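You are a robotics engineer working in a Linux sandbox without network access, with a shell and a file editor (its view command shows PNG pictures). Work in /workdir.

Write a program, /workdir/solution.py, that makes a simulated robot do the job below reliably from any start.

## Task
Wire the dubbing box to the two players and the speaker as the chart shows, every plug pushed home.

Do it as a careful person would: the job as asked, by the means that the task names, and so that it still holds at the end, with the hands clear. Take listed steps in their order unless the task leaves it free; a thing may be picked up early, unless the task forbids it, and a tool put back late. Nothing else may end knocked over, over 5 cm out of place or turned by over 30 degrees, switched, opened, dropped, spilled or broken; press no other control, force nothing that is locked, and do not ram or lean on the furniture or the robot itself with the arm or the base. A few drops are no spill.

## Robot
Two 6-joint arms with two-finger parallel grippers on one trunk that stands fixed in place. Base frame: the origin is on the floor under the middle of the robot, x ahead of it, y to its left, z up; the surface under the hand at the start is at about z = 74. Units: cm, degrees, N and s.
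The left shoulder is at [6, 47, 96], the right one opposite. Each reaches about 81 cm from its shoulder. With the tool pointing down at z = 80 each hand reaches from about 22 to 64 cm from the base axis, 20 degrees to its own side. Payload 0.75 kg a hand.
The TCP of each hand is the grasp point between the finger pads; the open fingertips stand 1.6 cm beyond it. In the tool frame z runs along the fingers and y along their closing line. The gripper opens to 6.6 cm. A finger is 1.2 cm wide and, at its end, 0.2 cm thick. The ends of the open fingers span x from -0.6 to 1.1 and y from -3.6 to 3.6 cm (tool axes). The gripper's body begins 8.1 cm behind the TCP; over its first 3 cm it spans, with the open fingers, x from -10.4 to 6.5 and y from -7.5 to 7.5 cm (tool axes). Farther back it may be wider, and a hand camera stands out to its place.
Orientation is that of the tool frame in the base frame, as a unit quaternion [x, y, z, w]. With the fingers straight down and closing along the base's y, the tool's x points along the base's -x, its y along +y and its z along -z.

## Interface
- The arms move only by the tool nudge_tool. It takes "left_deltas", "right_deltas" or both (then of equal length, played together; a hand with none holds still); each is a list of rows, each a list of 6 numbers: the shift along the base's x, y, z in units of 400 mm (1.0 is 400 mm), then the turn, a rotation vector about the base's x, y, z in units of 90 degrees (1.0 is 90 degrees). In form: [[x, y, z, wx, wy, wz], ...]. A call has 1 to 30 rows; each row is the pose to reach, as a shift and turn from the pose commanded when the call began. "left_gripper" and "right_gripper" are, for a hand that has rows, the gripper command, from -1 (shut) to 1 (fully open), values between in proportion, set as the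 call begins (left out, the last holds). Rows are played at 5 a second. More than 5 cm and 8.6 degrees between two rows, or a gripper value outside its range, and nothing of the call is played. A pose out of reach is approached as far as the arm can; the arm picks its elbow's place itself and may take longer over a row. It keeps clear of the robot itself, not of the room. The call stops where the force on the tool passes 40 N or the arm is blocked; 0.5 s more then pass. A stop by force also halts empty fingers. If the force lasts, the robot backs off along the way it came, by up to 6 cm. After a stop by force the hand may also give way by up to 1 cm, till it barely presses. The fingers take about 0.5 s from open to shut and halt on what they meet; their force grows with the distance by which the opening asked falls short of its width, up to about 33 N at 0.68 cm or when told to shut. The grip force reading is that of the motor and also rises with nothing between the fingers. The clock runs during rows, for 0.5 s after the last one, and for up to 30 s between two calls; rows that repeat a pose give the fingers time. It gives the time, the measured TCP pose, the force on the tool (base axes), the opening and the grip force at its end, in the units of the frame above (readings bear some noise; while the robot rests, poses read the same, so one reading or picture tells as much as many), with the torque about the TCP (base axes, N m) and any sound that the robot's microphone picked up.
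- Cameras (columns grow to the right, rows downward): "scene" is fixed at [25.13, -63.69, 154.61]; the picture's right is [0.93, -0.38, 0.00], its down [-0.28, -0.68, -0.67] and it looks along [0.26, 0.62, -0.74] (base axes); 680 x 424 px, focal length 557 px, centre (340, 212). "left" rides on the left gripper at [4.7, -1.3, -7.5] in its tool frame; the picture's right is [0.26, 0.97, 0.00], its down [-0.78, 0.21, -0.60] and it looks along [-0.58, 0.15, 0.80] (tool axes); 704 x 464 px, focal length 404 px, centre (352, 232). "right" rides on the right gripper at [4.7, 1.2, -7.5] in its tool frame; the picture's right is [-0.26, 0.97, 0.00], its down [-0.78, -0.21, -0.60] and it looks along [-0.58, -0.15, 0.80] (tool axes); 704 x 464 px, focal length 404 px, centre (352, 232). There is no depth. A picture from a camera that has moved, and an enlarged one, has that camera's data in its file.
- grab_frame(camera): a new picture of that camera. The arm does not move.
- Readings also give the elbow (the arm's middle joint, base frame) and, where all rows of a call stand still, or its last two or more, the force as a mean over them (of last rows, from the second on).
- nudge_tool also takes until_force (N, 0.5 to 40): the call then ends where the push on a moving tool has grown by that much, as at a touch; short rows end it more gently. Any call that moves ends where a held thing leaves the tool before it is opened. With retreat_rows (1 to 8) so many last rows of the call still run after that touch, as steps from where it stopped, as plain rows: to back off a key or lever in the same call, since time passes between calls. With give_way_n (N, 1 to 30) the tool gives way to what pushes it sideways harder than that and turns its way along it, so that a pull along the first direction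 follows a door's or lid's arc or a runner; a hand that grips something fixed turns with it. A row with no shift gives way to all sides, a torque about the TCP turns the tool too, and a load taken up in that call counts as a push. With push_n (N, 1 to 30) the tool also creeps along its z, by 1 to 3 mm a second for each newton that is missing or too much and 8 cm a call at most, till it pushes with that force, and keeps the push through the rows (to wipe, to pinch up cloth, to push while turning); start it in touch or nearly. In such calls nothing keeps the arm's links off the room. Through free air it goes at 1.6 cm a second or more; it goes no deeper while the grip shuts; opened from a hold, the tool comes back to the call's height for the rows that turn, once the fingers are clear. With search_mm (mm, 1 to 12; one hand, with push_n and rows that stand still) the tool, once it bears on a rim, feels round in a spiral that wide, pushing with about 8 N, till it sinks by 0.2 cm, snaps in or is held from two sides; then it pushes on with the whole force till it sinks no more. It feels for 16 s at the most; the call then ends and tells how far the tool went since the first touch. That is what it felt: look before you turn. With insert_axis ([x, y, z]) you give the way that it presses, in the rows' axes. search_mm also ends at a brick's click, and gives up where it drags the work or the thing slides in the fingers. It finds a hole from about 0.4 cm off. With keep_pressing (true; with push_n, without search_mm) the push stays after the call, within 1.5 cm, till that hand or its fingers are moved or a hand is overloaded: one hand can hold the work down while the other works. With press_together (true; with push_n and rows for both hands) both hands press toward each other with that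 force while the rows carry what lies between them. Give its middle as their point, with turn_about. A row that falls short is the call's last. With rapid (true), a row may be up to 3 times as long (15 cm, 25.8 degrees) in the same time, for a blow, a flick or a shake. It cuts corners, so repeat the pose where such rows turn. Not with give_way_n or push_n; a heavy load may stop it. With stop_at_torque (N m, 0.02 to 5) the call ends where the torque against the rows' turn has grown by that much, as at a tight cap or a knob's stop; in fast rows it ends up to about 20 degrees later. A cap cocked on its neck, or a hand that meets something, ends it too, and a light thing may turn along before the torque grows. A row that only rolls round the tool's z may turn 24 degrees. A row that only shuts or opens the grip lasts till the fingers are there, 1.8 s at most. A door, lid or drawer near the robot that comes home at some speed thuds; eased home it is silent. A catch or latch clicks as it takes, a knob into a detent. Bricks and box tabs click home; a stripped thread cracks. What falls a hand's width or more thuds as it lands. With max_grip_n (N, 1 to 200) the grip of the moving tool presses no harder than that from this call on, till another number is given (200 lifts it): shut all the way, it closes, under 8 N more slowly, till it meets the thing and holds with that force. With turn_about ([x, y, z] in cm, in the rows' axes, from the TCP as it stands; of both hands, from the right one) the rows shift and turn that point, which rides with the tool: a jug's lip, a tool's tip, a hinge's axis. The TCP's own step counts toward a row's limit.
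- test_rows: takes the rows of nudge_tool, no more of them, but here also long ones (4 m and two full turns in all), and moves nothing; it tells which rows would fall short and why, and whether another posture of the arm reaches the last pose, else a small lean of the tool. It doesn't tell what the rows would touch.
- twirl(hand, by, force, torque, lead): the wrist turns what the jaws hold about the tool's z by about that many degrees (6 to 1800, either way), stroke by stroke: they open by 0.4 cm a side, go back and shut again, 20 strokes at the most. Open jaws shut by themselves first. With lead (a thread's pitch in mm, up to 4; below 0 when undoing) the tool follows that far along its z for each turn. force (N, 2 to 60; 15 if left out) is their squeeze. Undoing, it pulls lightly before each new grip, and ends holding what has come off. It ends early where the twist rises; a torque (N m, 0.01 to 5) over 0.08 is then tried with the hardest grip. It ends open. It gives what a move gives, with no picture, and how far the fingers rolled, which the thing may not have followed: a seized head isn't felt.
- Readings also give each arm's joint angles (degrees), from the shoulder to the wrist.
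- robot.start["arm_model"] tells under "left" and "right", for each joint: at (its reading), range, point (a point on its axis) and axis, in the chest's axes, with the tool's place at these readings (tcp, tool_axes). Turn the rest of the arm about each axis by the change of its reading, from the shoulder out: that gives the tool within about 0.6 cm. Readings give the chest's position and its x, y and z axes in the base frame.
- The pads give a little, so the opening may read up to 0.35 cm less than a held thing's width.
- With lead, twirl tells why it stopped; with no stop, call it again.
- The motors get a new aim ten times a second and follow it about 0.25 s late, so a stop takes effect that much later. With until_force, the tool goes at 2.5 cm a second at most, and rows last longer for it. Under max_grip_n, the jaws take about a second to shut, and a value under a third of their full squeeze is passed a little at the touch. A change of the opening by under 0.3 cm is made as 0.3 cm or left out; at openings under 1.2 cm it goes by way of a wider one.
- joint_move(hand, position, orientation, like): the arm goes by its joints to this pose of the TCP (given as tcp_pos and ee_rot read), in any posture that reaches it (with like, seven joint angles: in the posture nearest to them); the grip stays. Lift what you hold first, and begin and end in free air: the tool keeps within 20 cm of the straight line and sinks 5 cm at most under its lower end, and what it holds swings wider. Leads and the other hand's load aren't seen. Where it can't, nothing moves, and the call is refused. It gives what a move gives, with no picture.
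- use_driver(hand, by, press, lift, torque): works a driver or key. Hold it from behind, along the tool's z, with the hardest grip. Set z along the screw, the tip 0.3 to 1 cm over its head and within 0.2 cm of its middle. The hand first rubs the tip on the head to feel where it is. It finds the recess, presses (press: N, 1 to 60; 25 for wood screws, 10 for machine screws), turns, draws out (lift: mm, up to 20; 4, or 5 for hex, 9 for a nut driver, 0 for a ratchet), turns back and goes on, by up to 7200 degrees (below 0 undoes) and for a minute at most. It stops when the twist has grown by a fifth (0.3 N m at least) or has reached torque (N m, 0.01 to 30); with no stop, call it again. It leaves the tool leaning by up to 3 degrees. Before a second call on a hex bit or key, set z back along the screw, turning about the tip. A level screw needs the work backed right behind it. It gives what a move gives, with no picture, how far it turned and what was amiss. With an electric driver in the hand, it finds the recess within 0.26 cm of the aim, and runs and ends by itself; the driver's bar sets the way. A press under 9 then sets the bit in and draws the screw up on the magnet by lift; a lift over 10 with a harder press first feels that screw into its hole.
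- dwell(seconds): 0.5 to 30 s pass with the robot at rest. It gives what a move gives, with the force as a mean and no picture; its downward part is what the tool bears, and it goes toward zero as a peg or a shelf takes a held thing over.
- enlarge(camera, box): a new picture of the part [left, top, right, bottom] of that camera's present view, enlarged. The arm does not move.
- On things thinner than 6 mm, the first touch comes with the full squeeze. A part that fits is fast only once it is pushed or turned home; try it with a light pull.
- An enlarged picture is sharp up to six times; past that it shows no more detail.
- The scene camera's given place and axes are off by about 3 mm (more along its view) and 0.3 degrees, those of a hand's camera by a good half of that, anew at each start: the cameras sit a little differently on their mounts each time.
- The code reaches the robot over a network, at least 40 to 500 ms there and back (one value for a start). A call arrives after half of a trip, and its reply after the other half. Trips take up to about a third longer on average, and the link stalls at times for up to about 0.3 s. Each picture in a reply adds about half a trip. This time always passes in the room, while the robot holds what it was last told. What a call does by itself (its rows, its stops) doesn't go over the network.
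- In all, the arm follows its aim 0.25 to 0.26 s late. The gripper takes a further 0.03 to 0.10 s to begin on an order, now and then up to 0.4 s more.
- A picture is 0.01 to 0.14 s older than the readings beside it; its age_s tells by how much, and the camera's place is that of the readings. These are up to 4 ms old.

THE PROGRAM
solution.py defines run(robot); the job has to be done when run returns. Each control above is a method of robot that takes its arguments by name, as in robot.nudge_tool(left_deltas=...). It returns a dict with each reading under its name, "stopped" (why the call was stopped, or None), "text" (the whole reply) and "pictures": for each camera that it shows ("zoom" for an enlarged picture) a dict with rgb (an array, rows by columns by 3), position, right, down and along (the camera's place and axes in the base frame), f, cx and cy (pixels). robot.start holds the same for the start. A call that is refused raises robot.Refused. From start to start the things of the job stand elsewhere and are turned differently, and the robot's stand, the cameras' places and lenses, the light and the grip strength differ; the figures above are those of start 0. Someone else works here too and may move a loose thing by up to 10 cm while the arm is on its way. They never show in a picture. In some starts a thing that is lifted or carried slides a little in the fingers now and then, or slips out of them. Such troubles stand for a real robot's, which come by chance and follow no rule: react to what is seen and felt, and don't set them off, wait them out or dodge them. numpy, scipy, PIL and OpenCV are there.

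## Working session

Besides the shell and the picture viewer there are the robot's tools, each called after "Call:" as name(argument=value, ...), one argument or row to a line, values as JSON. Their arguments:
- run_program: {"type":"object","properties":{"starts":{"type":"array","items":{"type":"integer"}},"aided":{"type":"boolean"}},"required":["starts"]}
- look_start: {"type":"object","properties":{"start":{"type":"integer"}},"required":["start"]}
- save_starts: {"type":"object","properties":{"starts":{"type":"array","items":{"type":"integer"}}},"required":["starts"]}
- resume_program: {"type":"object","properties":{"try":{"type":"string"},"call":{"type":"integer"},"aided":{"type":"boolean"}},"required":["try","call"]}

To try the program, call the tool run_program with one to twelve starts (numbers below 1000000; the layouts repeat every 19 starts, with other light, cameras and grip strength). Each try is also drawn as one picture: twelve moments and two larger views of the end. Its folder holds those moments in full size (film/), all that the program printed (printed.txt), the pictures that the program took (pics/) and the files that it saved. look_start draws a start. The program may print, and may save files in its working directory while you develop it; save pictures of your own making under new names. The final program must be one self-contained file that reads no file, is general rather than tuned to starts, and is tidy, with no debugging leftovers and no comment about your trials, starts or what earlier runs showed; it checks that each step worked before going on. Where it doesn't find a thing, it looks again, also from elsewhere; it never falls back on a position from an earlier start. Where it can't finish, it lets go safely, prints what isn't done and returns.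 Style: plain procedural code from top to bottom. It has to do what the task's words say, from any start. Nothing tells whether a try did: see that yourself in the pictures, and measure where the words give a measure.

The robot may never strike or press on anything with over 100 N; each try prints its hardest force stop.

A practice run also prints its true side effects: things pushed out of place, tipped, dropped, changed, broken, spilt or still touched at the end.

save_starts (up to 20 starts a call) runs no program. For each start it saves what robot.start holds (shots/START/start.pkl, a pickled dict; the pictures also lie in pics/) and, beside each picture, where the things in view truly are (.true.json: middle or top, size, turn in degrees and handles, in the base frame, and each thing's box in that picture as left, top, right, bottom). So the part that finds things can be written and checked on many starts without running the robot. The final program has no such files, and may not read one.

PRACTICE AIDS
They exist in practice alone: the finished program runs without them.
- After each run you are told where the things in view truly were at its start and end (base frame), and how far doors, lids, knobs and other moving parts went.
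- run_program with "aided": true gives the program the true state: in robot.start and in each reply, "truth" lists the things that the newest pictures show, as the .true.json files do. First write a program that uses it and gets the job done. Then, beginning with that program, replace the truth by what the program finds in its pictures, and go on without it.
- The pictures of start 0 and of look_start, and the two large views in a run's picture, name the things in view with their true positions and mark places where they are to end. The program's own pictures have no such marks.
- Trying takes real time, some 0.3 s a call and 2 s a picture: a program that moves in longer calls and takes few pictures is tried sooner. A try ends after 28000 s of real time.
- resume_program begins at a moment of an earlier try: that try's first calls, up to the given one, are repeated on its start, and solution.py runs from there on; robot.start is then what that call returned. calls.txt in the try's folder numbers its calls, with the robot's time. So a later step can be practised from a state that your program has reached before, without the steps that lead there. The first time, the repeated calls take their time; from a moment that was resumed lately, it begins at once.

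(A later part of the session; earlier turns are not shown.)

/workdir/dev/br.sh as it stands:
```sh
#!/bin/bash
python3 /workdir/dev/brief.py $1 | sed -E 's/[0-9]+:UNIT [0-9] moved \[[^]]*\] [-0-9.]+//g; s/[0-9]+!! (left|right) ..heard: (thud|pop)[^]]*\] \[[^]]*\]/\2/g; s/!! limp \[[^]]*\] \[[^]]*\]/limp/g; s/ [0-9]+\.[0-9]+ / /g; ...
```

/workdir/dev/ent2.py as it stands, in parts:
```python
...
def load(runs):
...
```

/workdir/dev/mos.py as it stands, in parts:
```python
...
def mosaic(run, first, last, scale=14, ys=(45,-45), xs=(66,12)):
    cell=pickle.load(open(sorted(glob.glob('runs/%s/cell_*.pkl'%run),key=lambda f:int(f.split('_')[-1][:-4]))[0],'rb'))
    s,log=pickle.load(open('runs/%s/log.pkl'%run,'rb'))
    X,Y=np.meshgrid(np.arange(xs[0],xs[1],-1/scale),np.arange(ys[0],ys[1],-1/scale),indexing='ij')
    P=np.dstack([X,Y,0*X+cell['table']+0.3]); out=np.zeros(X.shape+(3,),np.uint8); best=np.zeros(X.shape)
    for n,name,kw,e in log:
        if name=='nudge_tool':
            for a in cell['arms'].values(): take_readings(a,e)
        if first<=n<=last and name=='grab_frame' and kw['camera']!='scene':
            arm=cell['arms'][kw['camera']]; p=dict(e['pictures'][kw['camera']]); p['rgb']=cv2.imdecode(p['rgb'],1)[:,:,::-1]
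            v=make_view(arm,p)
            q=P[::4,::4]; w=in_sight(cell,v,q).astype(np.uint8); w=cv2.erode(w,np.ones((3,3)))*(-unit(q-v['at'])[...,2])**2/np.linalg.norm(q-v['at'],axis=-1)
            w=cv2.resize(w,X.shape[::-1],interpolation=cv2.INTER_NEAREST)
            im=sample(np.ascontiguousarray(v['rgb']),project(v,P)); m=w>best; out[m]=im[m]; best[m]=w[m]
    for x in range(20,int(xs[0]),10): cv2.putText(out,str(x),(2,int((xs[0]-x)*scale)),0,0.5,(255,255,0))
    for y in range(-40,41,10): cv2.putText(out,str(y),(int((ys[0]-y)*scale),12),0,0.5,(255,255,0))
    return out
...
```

View /workdir/view/m.png

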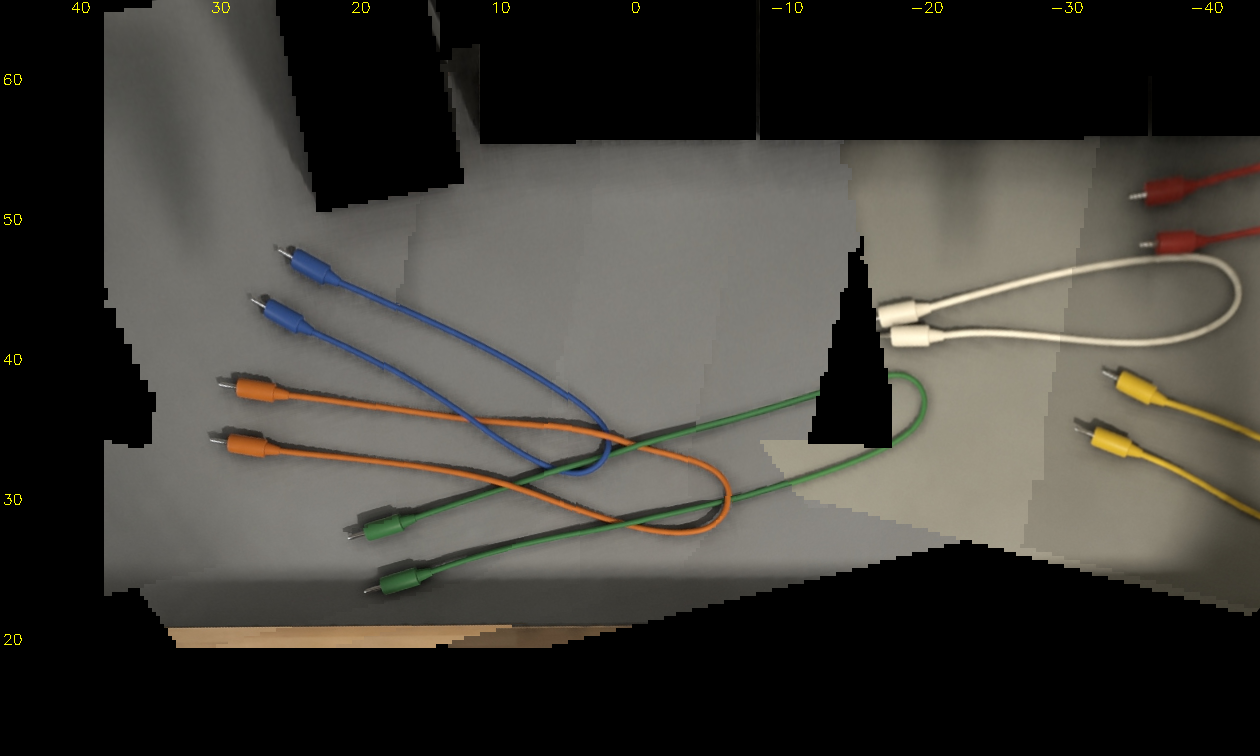

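```bash
cd /workdir; python3 - <<'EOF'
import sys; sys.path.insert(0,'dev')
from mos import *
cv2.imwrite('view/m.png',mosaic('028_start1902',28,46,50,(16,-10),(39,25))[:,:,::-1])
EOF
for r in runs/028_*; do echo "$r $(grep VARIANT $r/dbg.txt | cut -d' ' -f4-) | $(grep END $r/dbg.txt)"; done | cut -c1-220;  for r in runs/029_*; do echo "$r $(grep END $r/dbg.txt)"; done
```

```text
runs/028_start1902 ['blue', 'orange', 'green'] {'blue': 0, 'orange': 0} | [549 823s] END {7: True, 10: True, 6: True, 11: True, 5: True}
runs/028_start1921 ['blue', 'orange', 'green'] {'blue': 1, 'orange': 0} | [457 688s] END {7: True, 10: True, 6: True, 11: True, 5: True, 0: True}
runs/028_start1940 ['blue', 'orange', 'green'] {'blue': 0, 'orange': 1} | [384 576s] END {7: True, 10: True, 6: True, 11: True, 5: True}
runs/028_start1959 ['blue', 'orange', 'green'] {'blue': 1, 'orange': 1} | [431 733s] END {7: True, 10: True, 6: True, 11: True, 0: True, 5: True}
runs/028_start1978 ['orange', 'blue', 'green'] {'blue': 0, 'orange': 0} | [588 873s] END {6: True, 11: True, 7: True, 10: True, 5: True}
runs/028_start1997 ['orange', 'blue', 'green'] {'blue': 1, 'orange': 0} | [381 582s] END {6: True, 11: True, 7: True, 10: True, 5: True, 0: True}
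runs/028_start2016 ['orange', 'blue', 'green'] {'blue': 0, 'orange': 1} | [465 729s] END {6: True, 11: True, 7: True, 10: True, 5: True, 0: True}
runs/028_start2035 ['orange', 'blue', 'green'] {'blue': 1, 'orange': 1} | [471 804s] END {6: True, 11: True, 7: True, 10: True, 5: True, 0: True}
runs/028_start2054 ['green', 'blue', 'orange'] {'blue': 0, 'orange': 0, 'green': 0} | [465 794s] END {5: True, 0: True, 7: True, 10: True, 6: True, 11: True}
runs/028_start2073 ['green', 'blue', 'orange'] {'blue': 1, 'orange': 0, 'green': 1} | [479 832s] END {0: True, 5: True, 7: True, 10: True, 6: True, 11: True}
runs/028_start2092 ['green', 'blue', 'orange'] {'blue': 0, 'orange': 1, 'green': 0} | [465 666s] END {5: True, 0: True, 7: True, 10: True, 6: True, 11: True}
runs/028_start2111 ['green', 'blue', 'orange'] {'blue': 1, 'orange': 1, 'green': 1} | [563 822s] END {0: True, 5: True, 7: True, 6: True}
runs/029_start2130 [575 922s] END {7: True, 10: True, 6: True, 11: True, 0: True}
runs/029_start2149 [476 854s] END {7: True, 10: True, 6: True, 11: True, 5: True, 0: False}
runs/029_start2168 [428 802s] END {7: True, 10: True, 6: True, 11: True, 5: True, 0: True}
runs/029_start2187 [525 878s] END {7: True, 10: True, 6: True, 11: True, 5: True, 0: True}
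runs/029_start2206 [426 655s] END {7: True, 10: True, 6: True, 11: True, 5: True, 0: True}
runs/029_start2225 [357 725s] END {7: True, 10: True, 6: True, 11: True, 0: True, 5: True}
runs/029_start2244 [559 952s] END {7: True, 10: True, 6: True, 11: True, 5: True}
runs/029_start2263 [430 724s] END {7: True, 10: True, 6: True, 11: True, 5: True, 0: True}
runs/029_start2282 [433 747s] END {7: True, 10: True, 6: True, 11: True, 5: True, 0: True}
runs/029_start2301 [494 901s] END {7: True, 10: True, 6: True, 11: True, 5: True}
```

View /workdir/view/m.png

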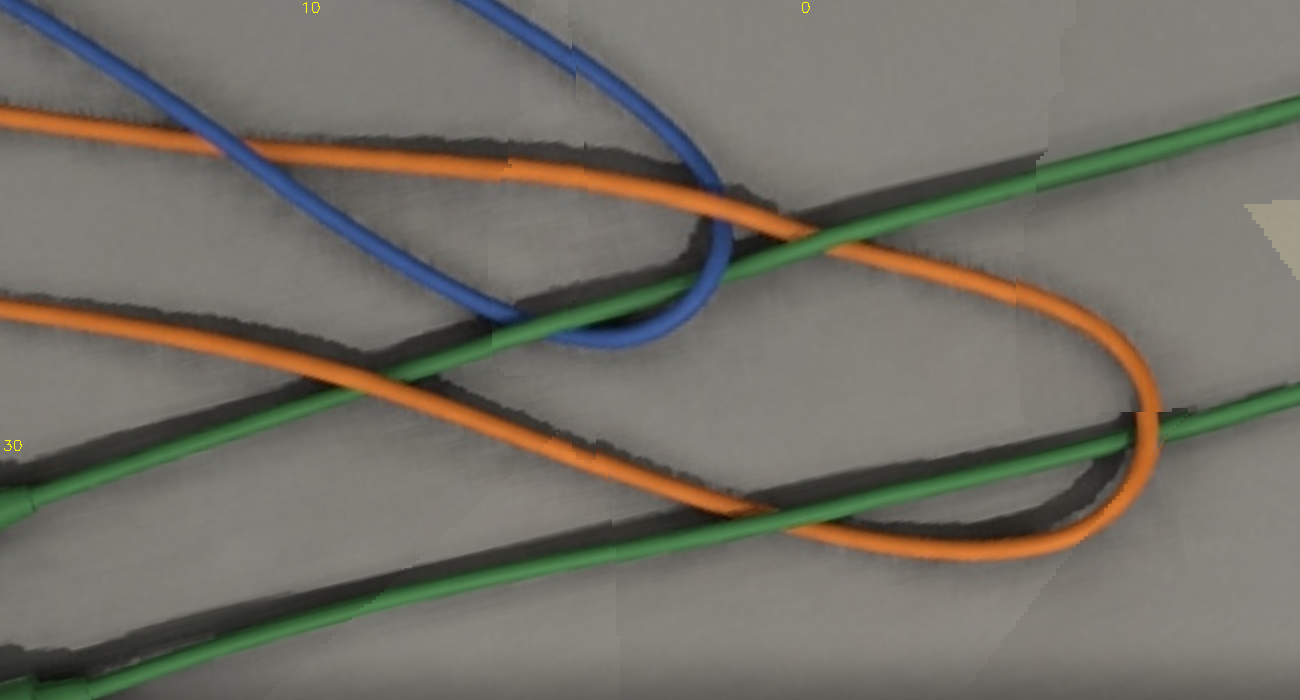

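```bash
cd /workdir; python3 - <<'EOF'
import sys; sys.path.insert(0,'dev')
from mos import *
ims=[mosaic('031_start230',a,b,8,(40,-55),(60,16)) for a,b in ((321,327),(392,422),(451,467),(518,546))]
cv2.imwrite('view/m.png',np.vstack([np.hstack(ims[:2]),np.hstack(ims[2:])])[:,:,::-1])
EOF
sed -n 350,425p runs/031_start230/dbg.txt | grep -v "down \|way " | cut -c1-150 | head -40
```

```text
[546 854s]  found green 12 [] 
[562 876s] ROUND ['green lead in speaker INPUT', 'green lead in port 3']
[564 881s]   inspect tape LEFT True empty [] gap -0.02 match 1.0 rim 0.99 [-0.13 -0.06 0.04] [1. 0.02 0.01]
[566 883s]   inspect tape RIGHT True empty [] gap -0.05 match 1.0 rim 0.99 [0.27 -0.17 -0.25] [1. 0.02 0.03]
[568 885s]   inspect port 1 True empty [] gap 0.08 match 1.0 rim 0.99 [-0.05 -0.05 -0.14] [1. -0.01 -0.03]
[570 887s]   inspect port 2 True empty [] gap -0.05 match 1.0 rim 0.99 [-0.16 0.03 0.19] [1. -0. 0.01]
[572 889s]   inspect port 4 True empty [] gap 0.03 match 1.0 rim 0.99 [0.02 -0.01 -0.09] [1. -0. -0.03]
[574 891s]   inspect port 5 True empty [] gap 0.03 match 1.0 rim 0.99 [0.13 -0.05 -0.23] [1. -0. -0.01]
[576 892s]   inspect port 6 True empty [5] gap 0.0 match 1.0 rim 0.99 [0.02 -0. -0.07] [1. -0. -0.03]
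[578 894s]   inspect video VIDEO True empty [] gap 0.0 match 1.0 rim 0.9 [0.09 -0. -0.23] [1. -0. -0.01]
[580 896s]   inspect video LEFT True empty [] gap 0.0 match 1.0 rim 0.93 [0.18 -0.02 -0.32] [1. -0. 0.]
[582 898s]   inspect video RIGHT True empty [] gap 0.0 match 1.0 rim 0.91 [0.08 0.08 -0.26] [1. -0.02 0.]
[628 962s]  found green 21 [] 
[644 984s] ROUND ['green lead in speaker INPUT', 'green lead in port 3']
[646 989s]   inspect tape LEFT True empty [] gap -0.02 match 1.0 rim 0.99 [-0.15 -0.05 0.06] [1. 0.02 -0.]
[648 991s]   inspect tape RIGHT True empty [] gap -0.05 match 1.0 rim 1.0 [0.23 -0.16 -0.27] [1. 0.02 0.03]
[650 993s]   inspect port 1 True empty [] gap 0.08 match 1.0 rim 0.99 [0.03 -0.03 -0.13] [1. -0. -0.02]
[652 995s]   inspect port 2 True empty [] gap -0.05 match 1.0 rim 0.99 [-0.12 0.02 0.21] [1. -0. 0.01]
[654 997s]   inspect port 4 True empty [] gap 0.03 match 1.0 rim 0.99 [-0. -0.01 -0.09] [1. -0. -0.03]
[656 999s]   inspect port 5 True empty [] gap 0.03 match 1.0 rim 0.99 [0.08 -0.03 -0.26] [1. -0. -0.01]
[658 1001s]   inspect port 6 True empty [5] gap 0.0 match 1.0 rim 0.99 [0.03 0. -0.08] [1. -0. -0.03]
[660 1003s]   inspect video VIDEO True empty [] gap 0.0 match 1.0 rim 0.91 [0.12 0.01 -0.22] [1. -0. -0.01]
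[662 1004s]   inspect video LEFT True empty [] gap 0.0 match 1.0 rim 0.93 [0.18 -0. -0.33] [1. -0. 0.01]
[664 1006s]   inspect video RIGHT True empty [] gap 0.0 match 1.0 rim 0.91 [0.1 0.07 -0.25] [1. -0.02 0.]
[700 1060s]  found green 16 [] 
[716 1083s] ROUND ['green lead in speaker INPUT', 'green lead in port 3']
[718 1087s]   inspect tape LEFT True empty [] gap -0.02 match 1.0 rim 0.99 [-0.14 -0.08 0.05] [1. 0.02 0.]
[720 1090s]   inspect tape RIGHT True empty [] gap -0.05 match 1.0 rim 1.0 [0.26 -0.14 -0.27] [1. 0.02 0.03]
[722 1092s]   inspect port 1 True empty [] gap 0.08 match 1.0 rim 0.99 [0.03 -0.03 -0.15] [1. -0. -0.02]
[724 1094s]   inspect port 2 True empty [] gap -0.05 match 1.0 rim 0.99 [-0.15 0.05 0.23] [1. -0. 0.01]
[726 1095s]   inspect port 4 True empty [] gap 0.03 match 1.0 rim 0.99 [-0.01 -0.02 -0.09] [1. -0. -0.04]
[728 1097s]   inspect port 5 True empty [] gap 0.03 match 1.0 rim 0.99 [0.08 -0.02 -0.21] [1. -0. -0.02]
[730 1099s]   inspect port 6 True empty [5] gap 0.0 match 1.0 rim 0.99 [0.01 -0.01 -0.09] [1. -0. -0.04]
[732 1101s]   inspect video VIDEO True empty [] gap 0.0 match 1.0 rim 0.9 [0.13 0.01 -0.25] [1. -0. -0.01]
[734 1103s]   inspect video LEFT True empty [] gap 0.0 match 1.0 rim 0.93 [0.15 0. -0.32] [1. -0. 0.]
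[736 1104s]   inspect video RIGHT True empty [] gap 0.0 match 1.0 rim 0.91 [0.09 0.1 -0.24] [1. -0.02 0.]
[770 1152s]  found green 15 [] 
[786 1174s] ROUND ['green lead in speaker INPUT', 'green lead in port 3']
[788 1178s]   inspect tape LEFT True empty [] gap -0.02 match 1.0 rim 0.99 [-0.16 -0.05 0.06] [1. 0.02 0.]
[790 1181s]   inspect tape RIGHT True empty [] gap -0.05 match 1.0 rim 1.0 [0.24 -0.16 -0.28] [1. 0.02 0.03]
```

View /workdir/view/m.png

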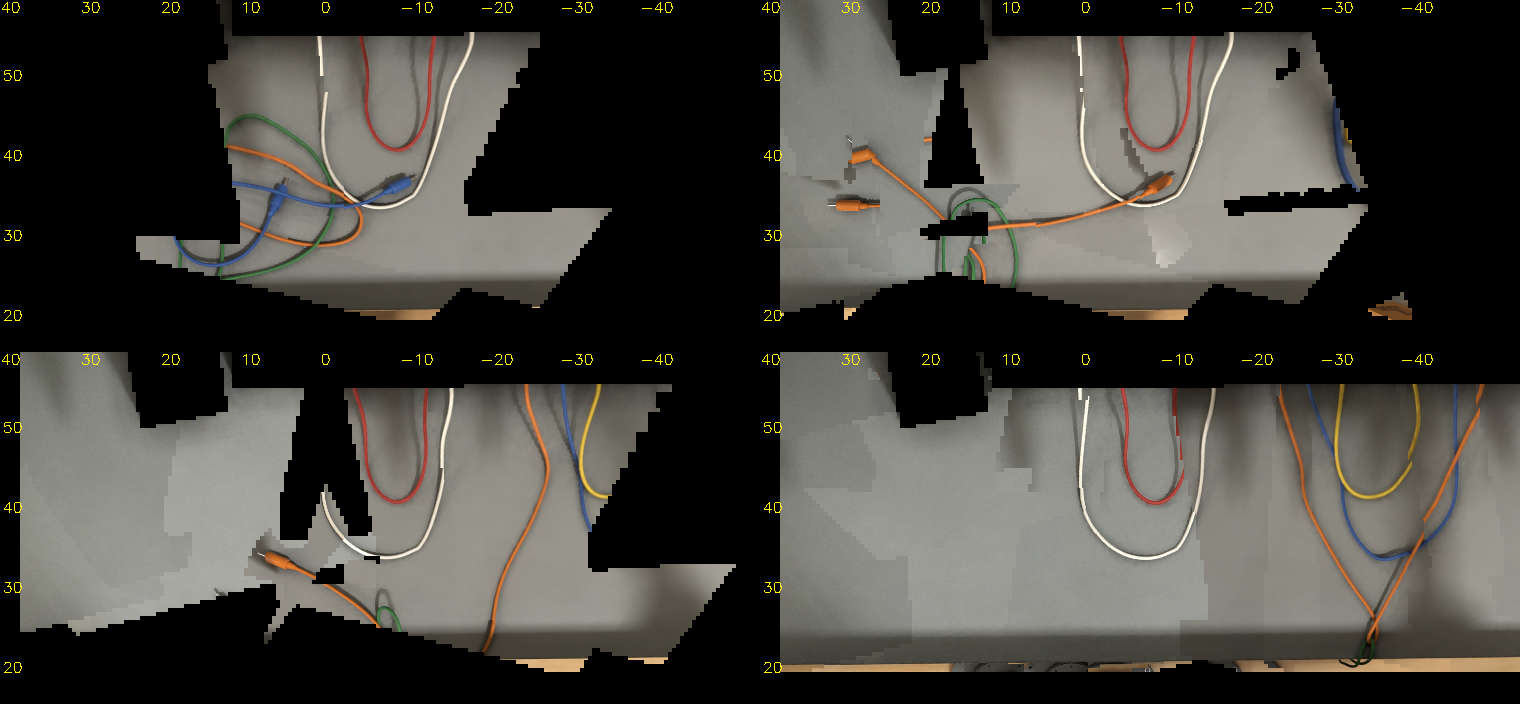

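```bash
cd /workdir; ls shots | tr '\n' ' '; echo; ls runs/*/log.pkl | cut -d/ -f2 | tr '\n' ' '; ls shots/0; python3 - <<'EOF'
import json,glob
for s in range(19):
    f=glob.glob('shots/%d/**/*scene*.true.json'%s,recursive=True)
    t=json.load(open(f[0]))
    if s==0: print([ (x['name'],list(x)) for x in (t if isinstance(t,list) else t['things'])][:30])
EOF
```

```text
0 1 10 11 12 13 14 15 16 17 18 19 2 3 4 5 6 7 8 9 
004_start1 005_start1 005_start12 006_start1 007_start1 008_start1 008_start2 008_start3 008_start4 009_start1 010_start1 011_start13 012_start0 012_start1 012_start13 012_start8 013_start0 013_start1 013_start13 013_start8 014_start1 015_start1 015_start20 015_start39 016_start0 016_start13 016_start6 017_start8 018_start0 019_start14 019_start17 019_start2 019_start3 019_start4 019_start9 020_start4 021_start4 021_start6 022_start102 022_start106 022_start107 022_start110 022_start111 022_start113 023_start100 023_start105 023_start106 023_start113 023_start4 024_start190 024_start191 024_start194 024_start195 024_start196 024_start198 024_start199 024_start200 024_start201 024_start203 024_start208 025_start190 025_start191 025_start192 025_start194 025_start196 025_start198 025_start200 025_start208 025_start4 025_start6 026_start191 026_start192 026_start194 026_start196 026_start198 026_start200 026_start27 026_start4 026_start6 027_start212 027_start216 027_start217 027_start219 027_start220 027_start221 027_start223 027_start224 027_start225 027_start226 027_start227 028_start1902 028_start1921 028_start1940 028_start1959 028_start1978 028_start1997 028_start2016 028_start2035 028_start2054 028_start2073 028_start2092 028_start2111 029_start2130 029_start2149 029_start2168 029_start2187 029_start2206 029_start2225 029_start2244 029_start2263 029_start2282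 029_start2301 031_start230 031_start234 032_start230 pics
start.pkl
[('green lead', ['name', 'centre', 'corners', 'top_z', 'box']), ('green plug', ['name', 'centre', 'size', 'yaw', 'tilt', 'foot_top_z', 'box']), ('green plug', ['name', 'centre', 'size', 'yaw', 'tilt', 'foot_top_z', 'box']), ('white lead', ['name', 'centre', 'corners', 'top_z', 'box']), ('white plug', ['name', 'centre', 'size', 'yaw', 'tilt', 'foot_top_z', 'box']), ('white plug', ['name', 'centre', 'size', 'yaw', 'tilt', 'foot_top_z', 'box']), ('red lead', ['name', 'centre', 'corners', 'top_z', 'box']), ('red plug', ['name', 'centre', 'size', 'yaw', 'tilt', 'foot_top_z', 'box']), ('red plug', ['name', 'centre', 'size', 'yaw', 'tilt', 'foot_top_z', 'box']), ('yellow lead', ['name', 'centre', 'corners', 'top_z', 'box']), ('yellow plug', ['name', 'centre', 'size', 'yaw', 'tilt', 'foot_top_z', 'box']), ('yellow plug', ['name', 'centre', 'size', 'yaw', 'tilt', 'foot_top_z', 'box']), ('blue lead', ['name', 'centre', 'corners', 'top_z', 'box']), ('blue plug', ['name', 'centre', 'size', 'yaw', 'tilt', 'foot_top_z']), ('blue plug', ['name', 'centre', 'size', 'yaw', 'tilt', 'foot_top_z', 'box']), ('orange lead', ['name', 'centre', 'corners', 'top_z', 'box'])]
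```

```bash
cd /workdir; cat > dev/t32.py <<'EOF'
import sys,os; sys.path.insert(0,'dev')
from mos import *
runs={}
for f in sorted(glob.glob('runs/02[2-8]_*/log.pkl')):
    r=f.split('/')[1]
    if glob.glob('runs/%s/cell_*.pkl'%r) and r[:3] in ('022','024','027','028'): runs[int(r.split('start')[1])%19]=r
print(runs)
tiles=[]
for L in sorted(runs):
    r=runs[L]; n=min(int(f.split('_')[-1][:-4]) for f in glob.glob('runs/%s/cell_*.pkl'%r))
    im=mosaic(r,29,n,5,(42,-62),(62,16)); cv2.putText(im,'L%d'%L,(440,220),0,0.8,(255,0,255),2); tiles.append(im)
while len(tiles)%3: tiles.append(0*tiles[0])
cv2.imwrite('view/m.png',np.vstack([np.hstack(tiles[i:i+3]) for i in range(0,len(tiles),3)])[:,:,::-1])
EOF
python3 dev/t32.py
```

```text
{7: '027_start216', 11: '027_start220', 12: '027_start221', 15: '027_start224', 16: '027_start225', 18: '027_start227', 0: '024_start190', 1: '024_start191', 4: '024_start194', 5: '024_start195', 6: '024_start196', 8: '027_start217', 9: '024_start199', 10: '027_start219', 13: '024_start203', 3: '027_start212', 14: '027_start223', 17: '027_start226', 2: '028_start2111'}
```

View /workdir/view/m.png

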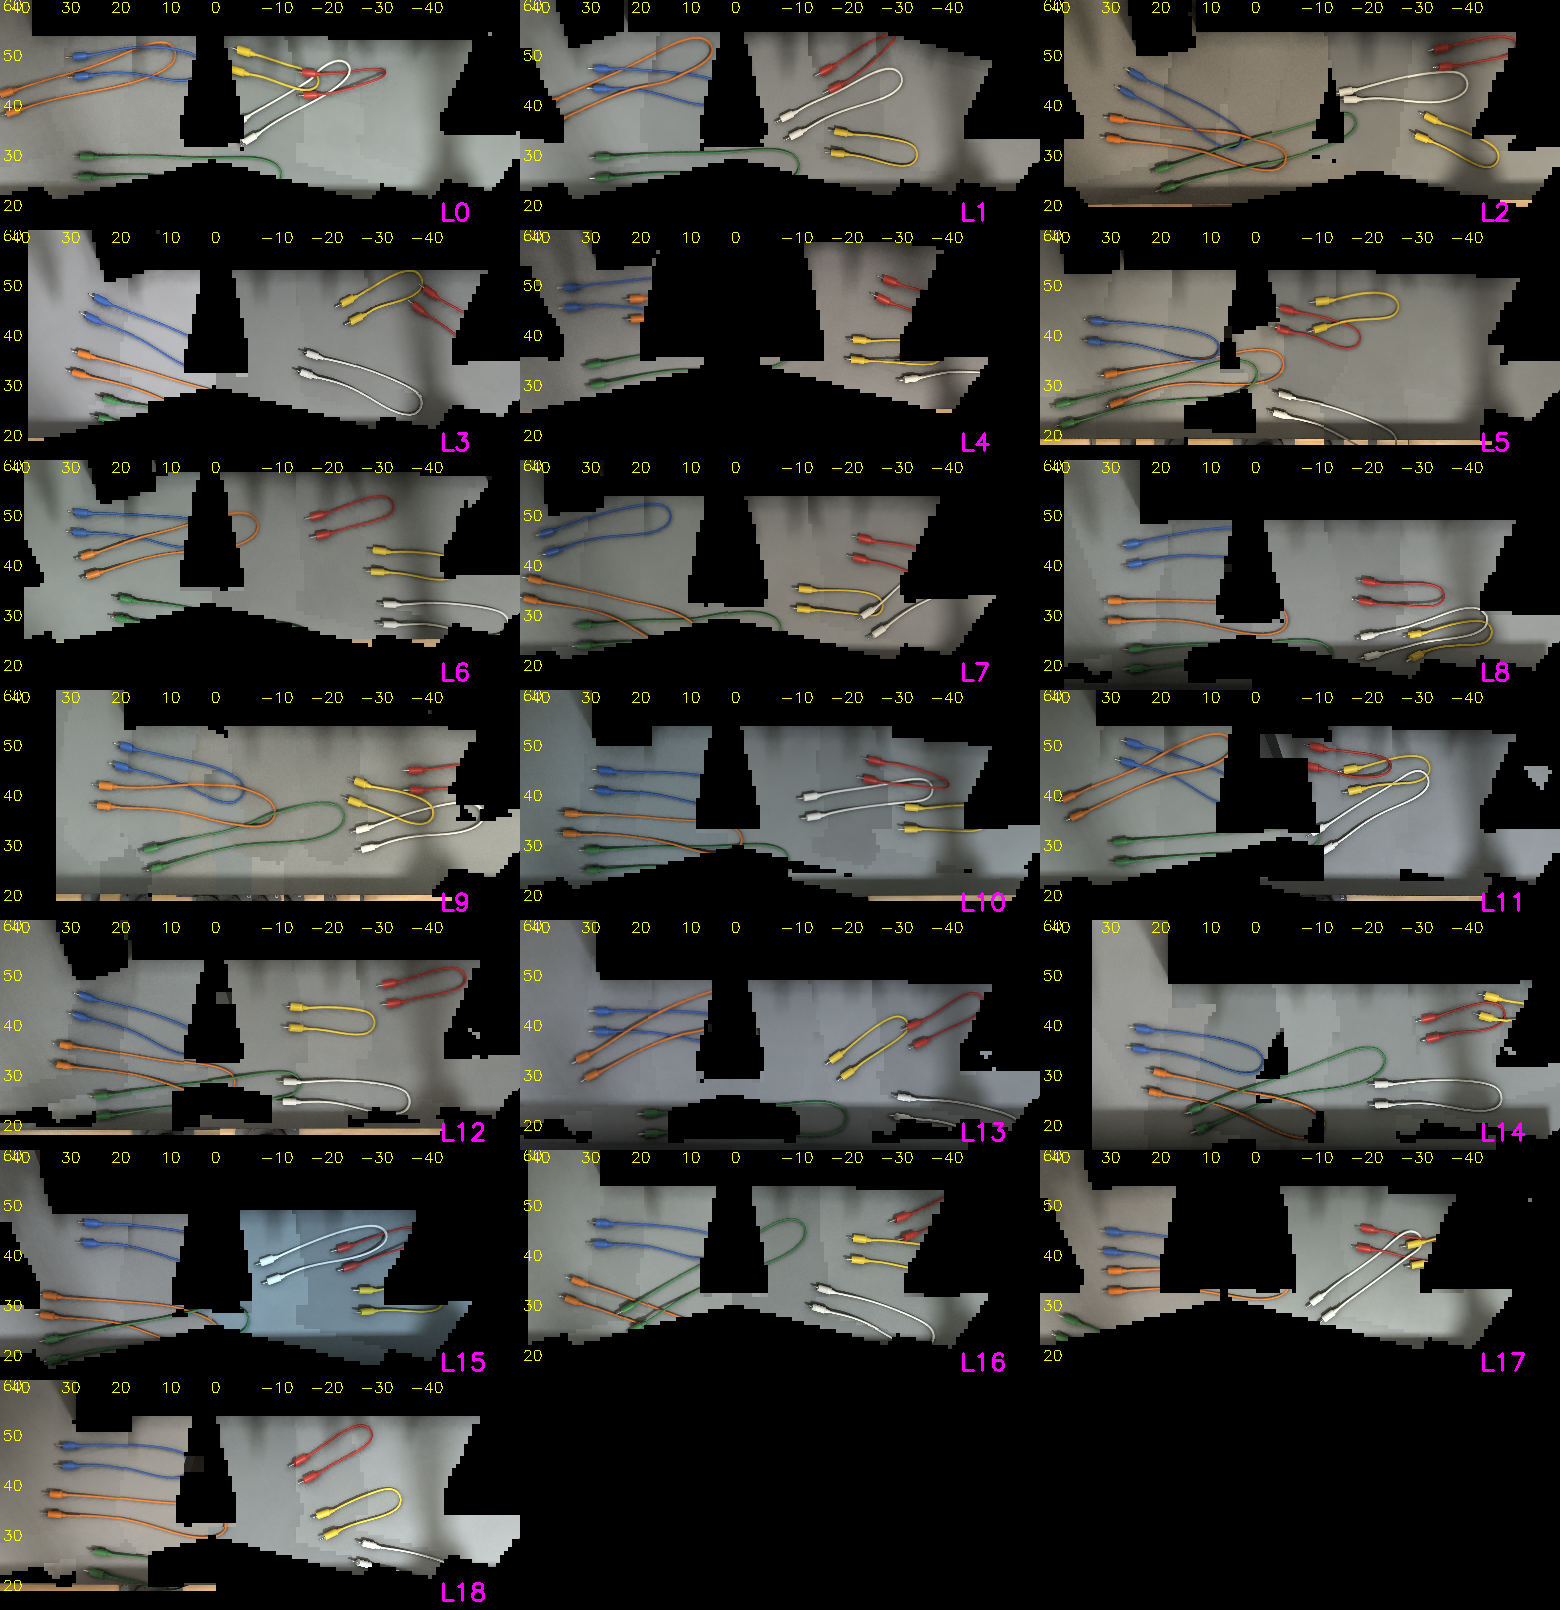

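```bash
cd /workdir; cat dev/ed.py; for r in runs/030_*; do echo -n "$r: "; grep -c -i "force" $r/calls.txt; done; head -3 runs/030_start228/calls.txt; grep -c '!! \(left\|right\)' runs/027_*/dbg.txt runs/031*/dbg.txt | tr '\n' ' '; grep -h '!! \(left\|right\)' runs/027_*/dbg.txt | sed 's/^\[[0-9]* [0-9]*s\]//; s/[-0-9.]\+/N/g' | cut -c1-130 | sort | uniq -c | sort -rn | head -12
```

```text
def sub(f,a,b):
    import glob
    p=glob.glob('/workdir/src/'+f+'*')[0]; s=open(p).read(); assert s.count(a)==1,(f,a,s.count(a)); open(p,'w').write(s.replace(a,b))
runs/030_start228: 0
runs/030_start229: 0
runs/030_start230: 0
runs/030_start231: 0
runs/030_start232: 0
runs/030_start233: 0
runs/030_start234: 0
runs/030_start235: 0
runs/030_start236: 0
runs/030_start237: 0
runs/030_start238: 0
runs/030_start239: 0
1 2.4 s nudge_tool
2 5.7 s nudge_tool
3 7.5 s nudge_tool
runs/027_start211/dbg.txt:14 runs/027_start212/dbg.txt:12 runs/027_start216/dbg.txt:14 runs/027_start217/dbg.txt:12 runs/027_start219/dbg.txt:13 runs/027_start220/dbg.txt:12 runs/027_start221/dbg.txt:15 runs/027_start223/dbg.txt:12 runs/027_start224/dbg.txt:13 runs/027_start225/dbg.txt:13 runs/027_start226/dbg.txt:12 runs/027_start227/dbg.txt:15 runs/031_start230/dbg.txt:13 runs/031_start234/dbg.txt:52     116     !! right ['heard: snap'] [N N N]
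     23     !! left ['heard: snap'] [N N N]
      6     !! right ['stopped in row N (right hand): the force on the tool passed its limit at N N (the readings are from after the stop)
      4     !! left ['stopped in row N (left hand): the force on the tool passed its limit at N N (the readings are from after the stop); 
      2     !! right ["stopped in row N (right hand): the force on the tool changed by as much as was asked; the commanded pose now lies o
      1     !! right ['heard: snap', 'stopped in row N (right hand): the force on the tool passed its limit at N N (the readings are from 
      1     !! right ['heard: snap', 'stopped in row N (right hand): the arm was blocked; the commanded pose is now the measured one'] [N 
      1     !! left ['stopped in row N (left hand): the arm was blocked; the commanded pose is now the measured one'] [N N N]
      1     !! left ['heard: thud'] [N N N]
      1     !! left ['heard: snap', 'stopped in row N (left hand): the arm was blocked; the commanded pose is now the measured one'] [N N 
      1     !! left ["stopped in row N (left hand): the force on the tool changed by as much as was asked; the commanded pose now lies on 
```

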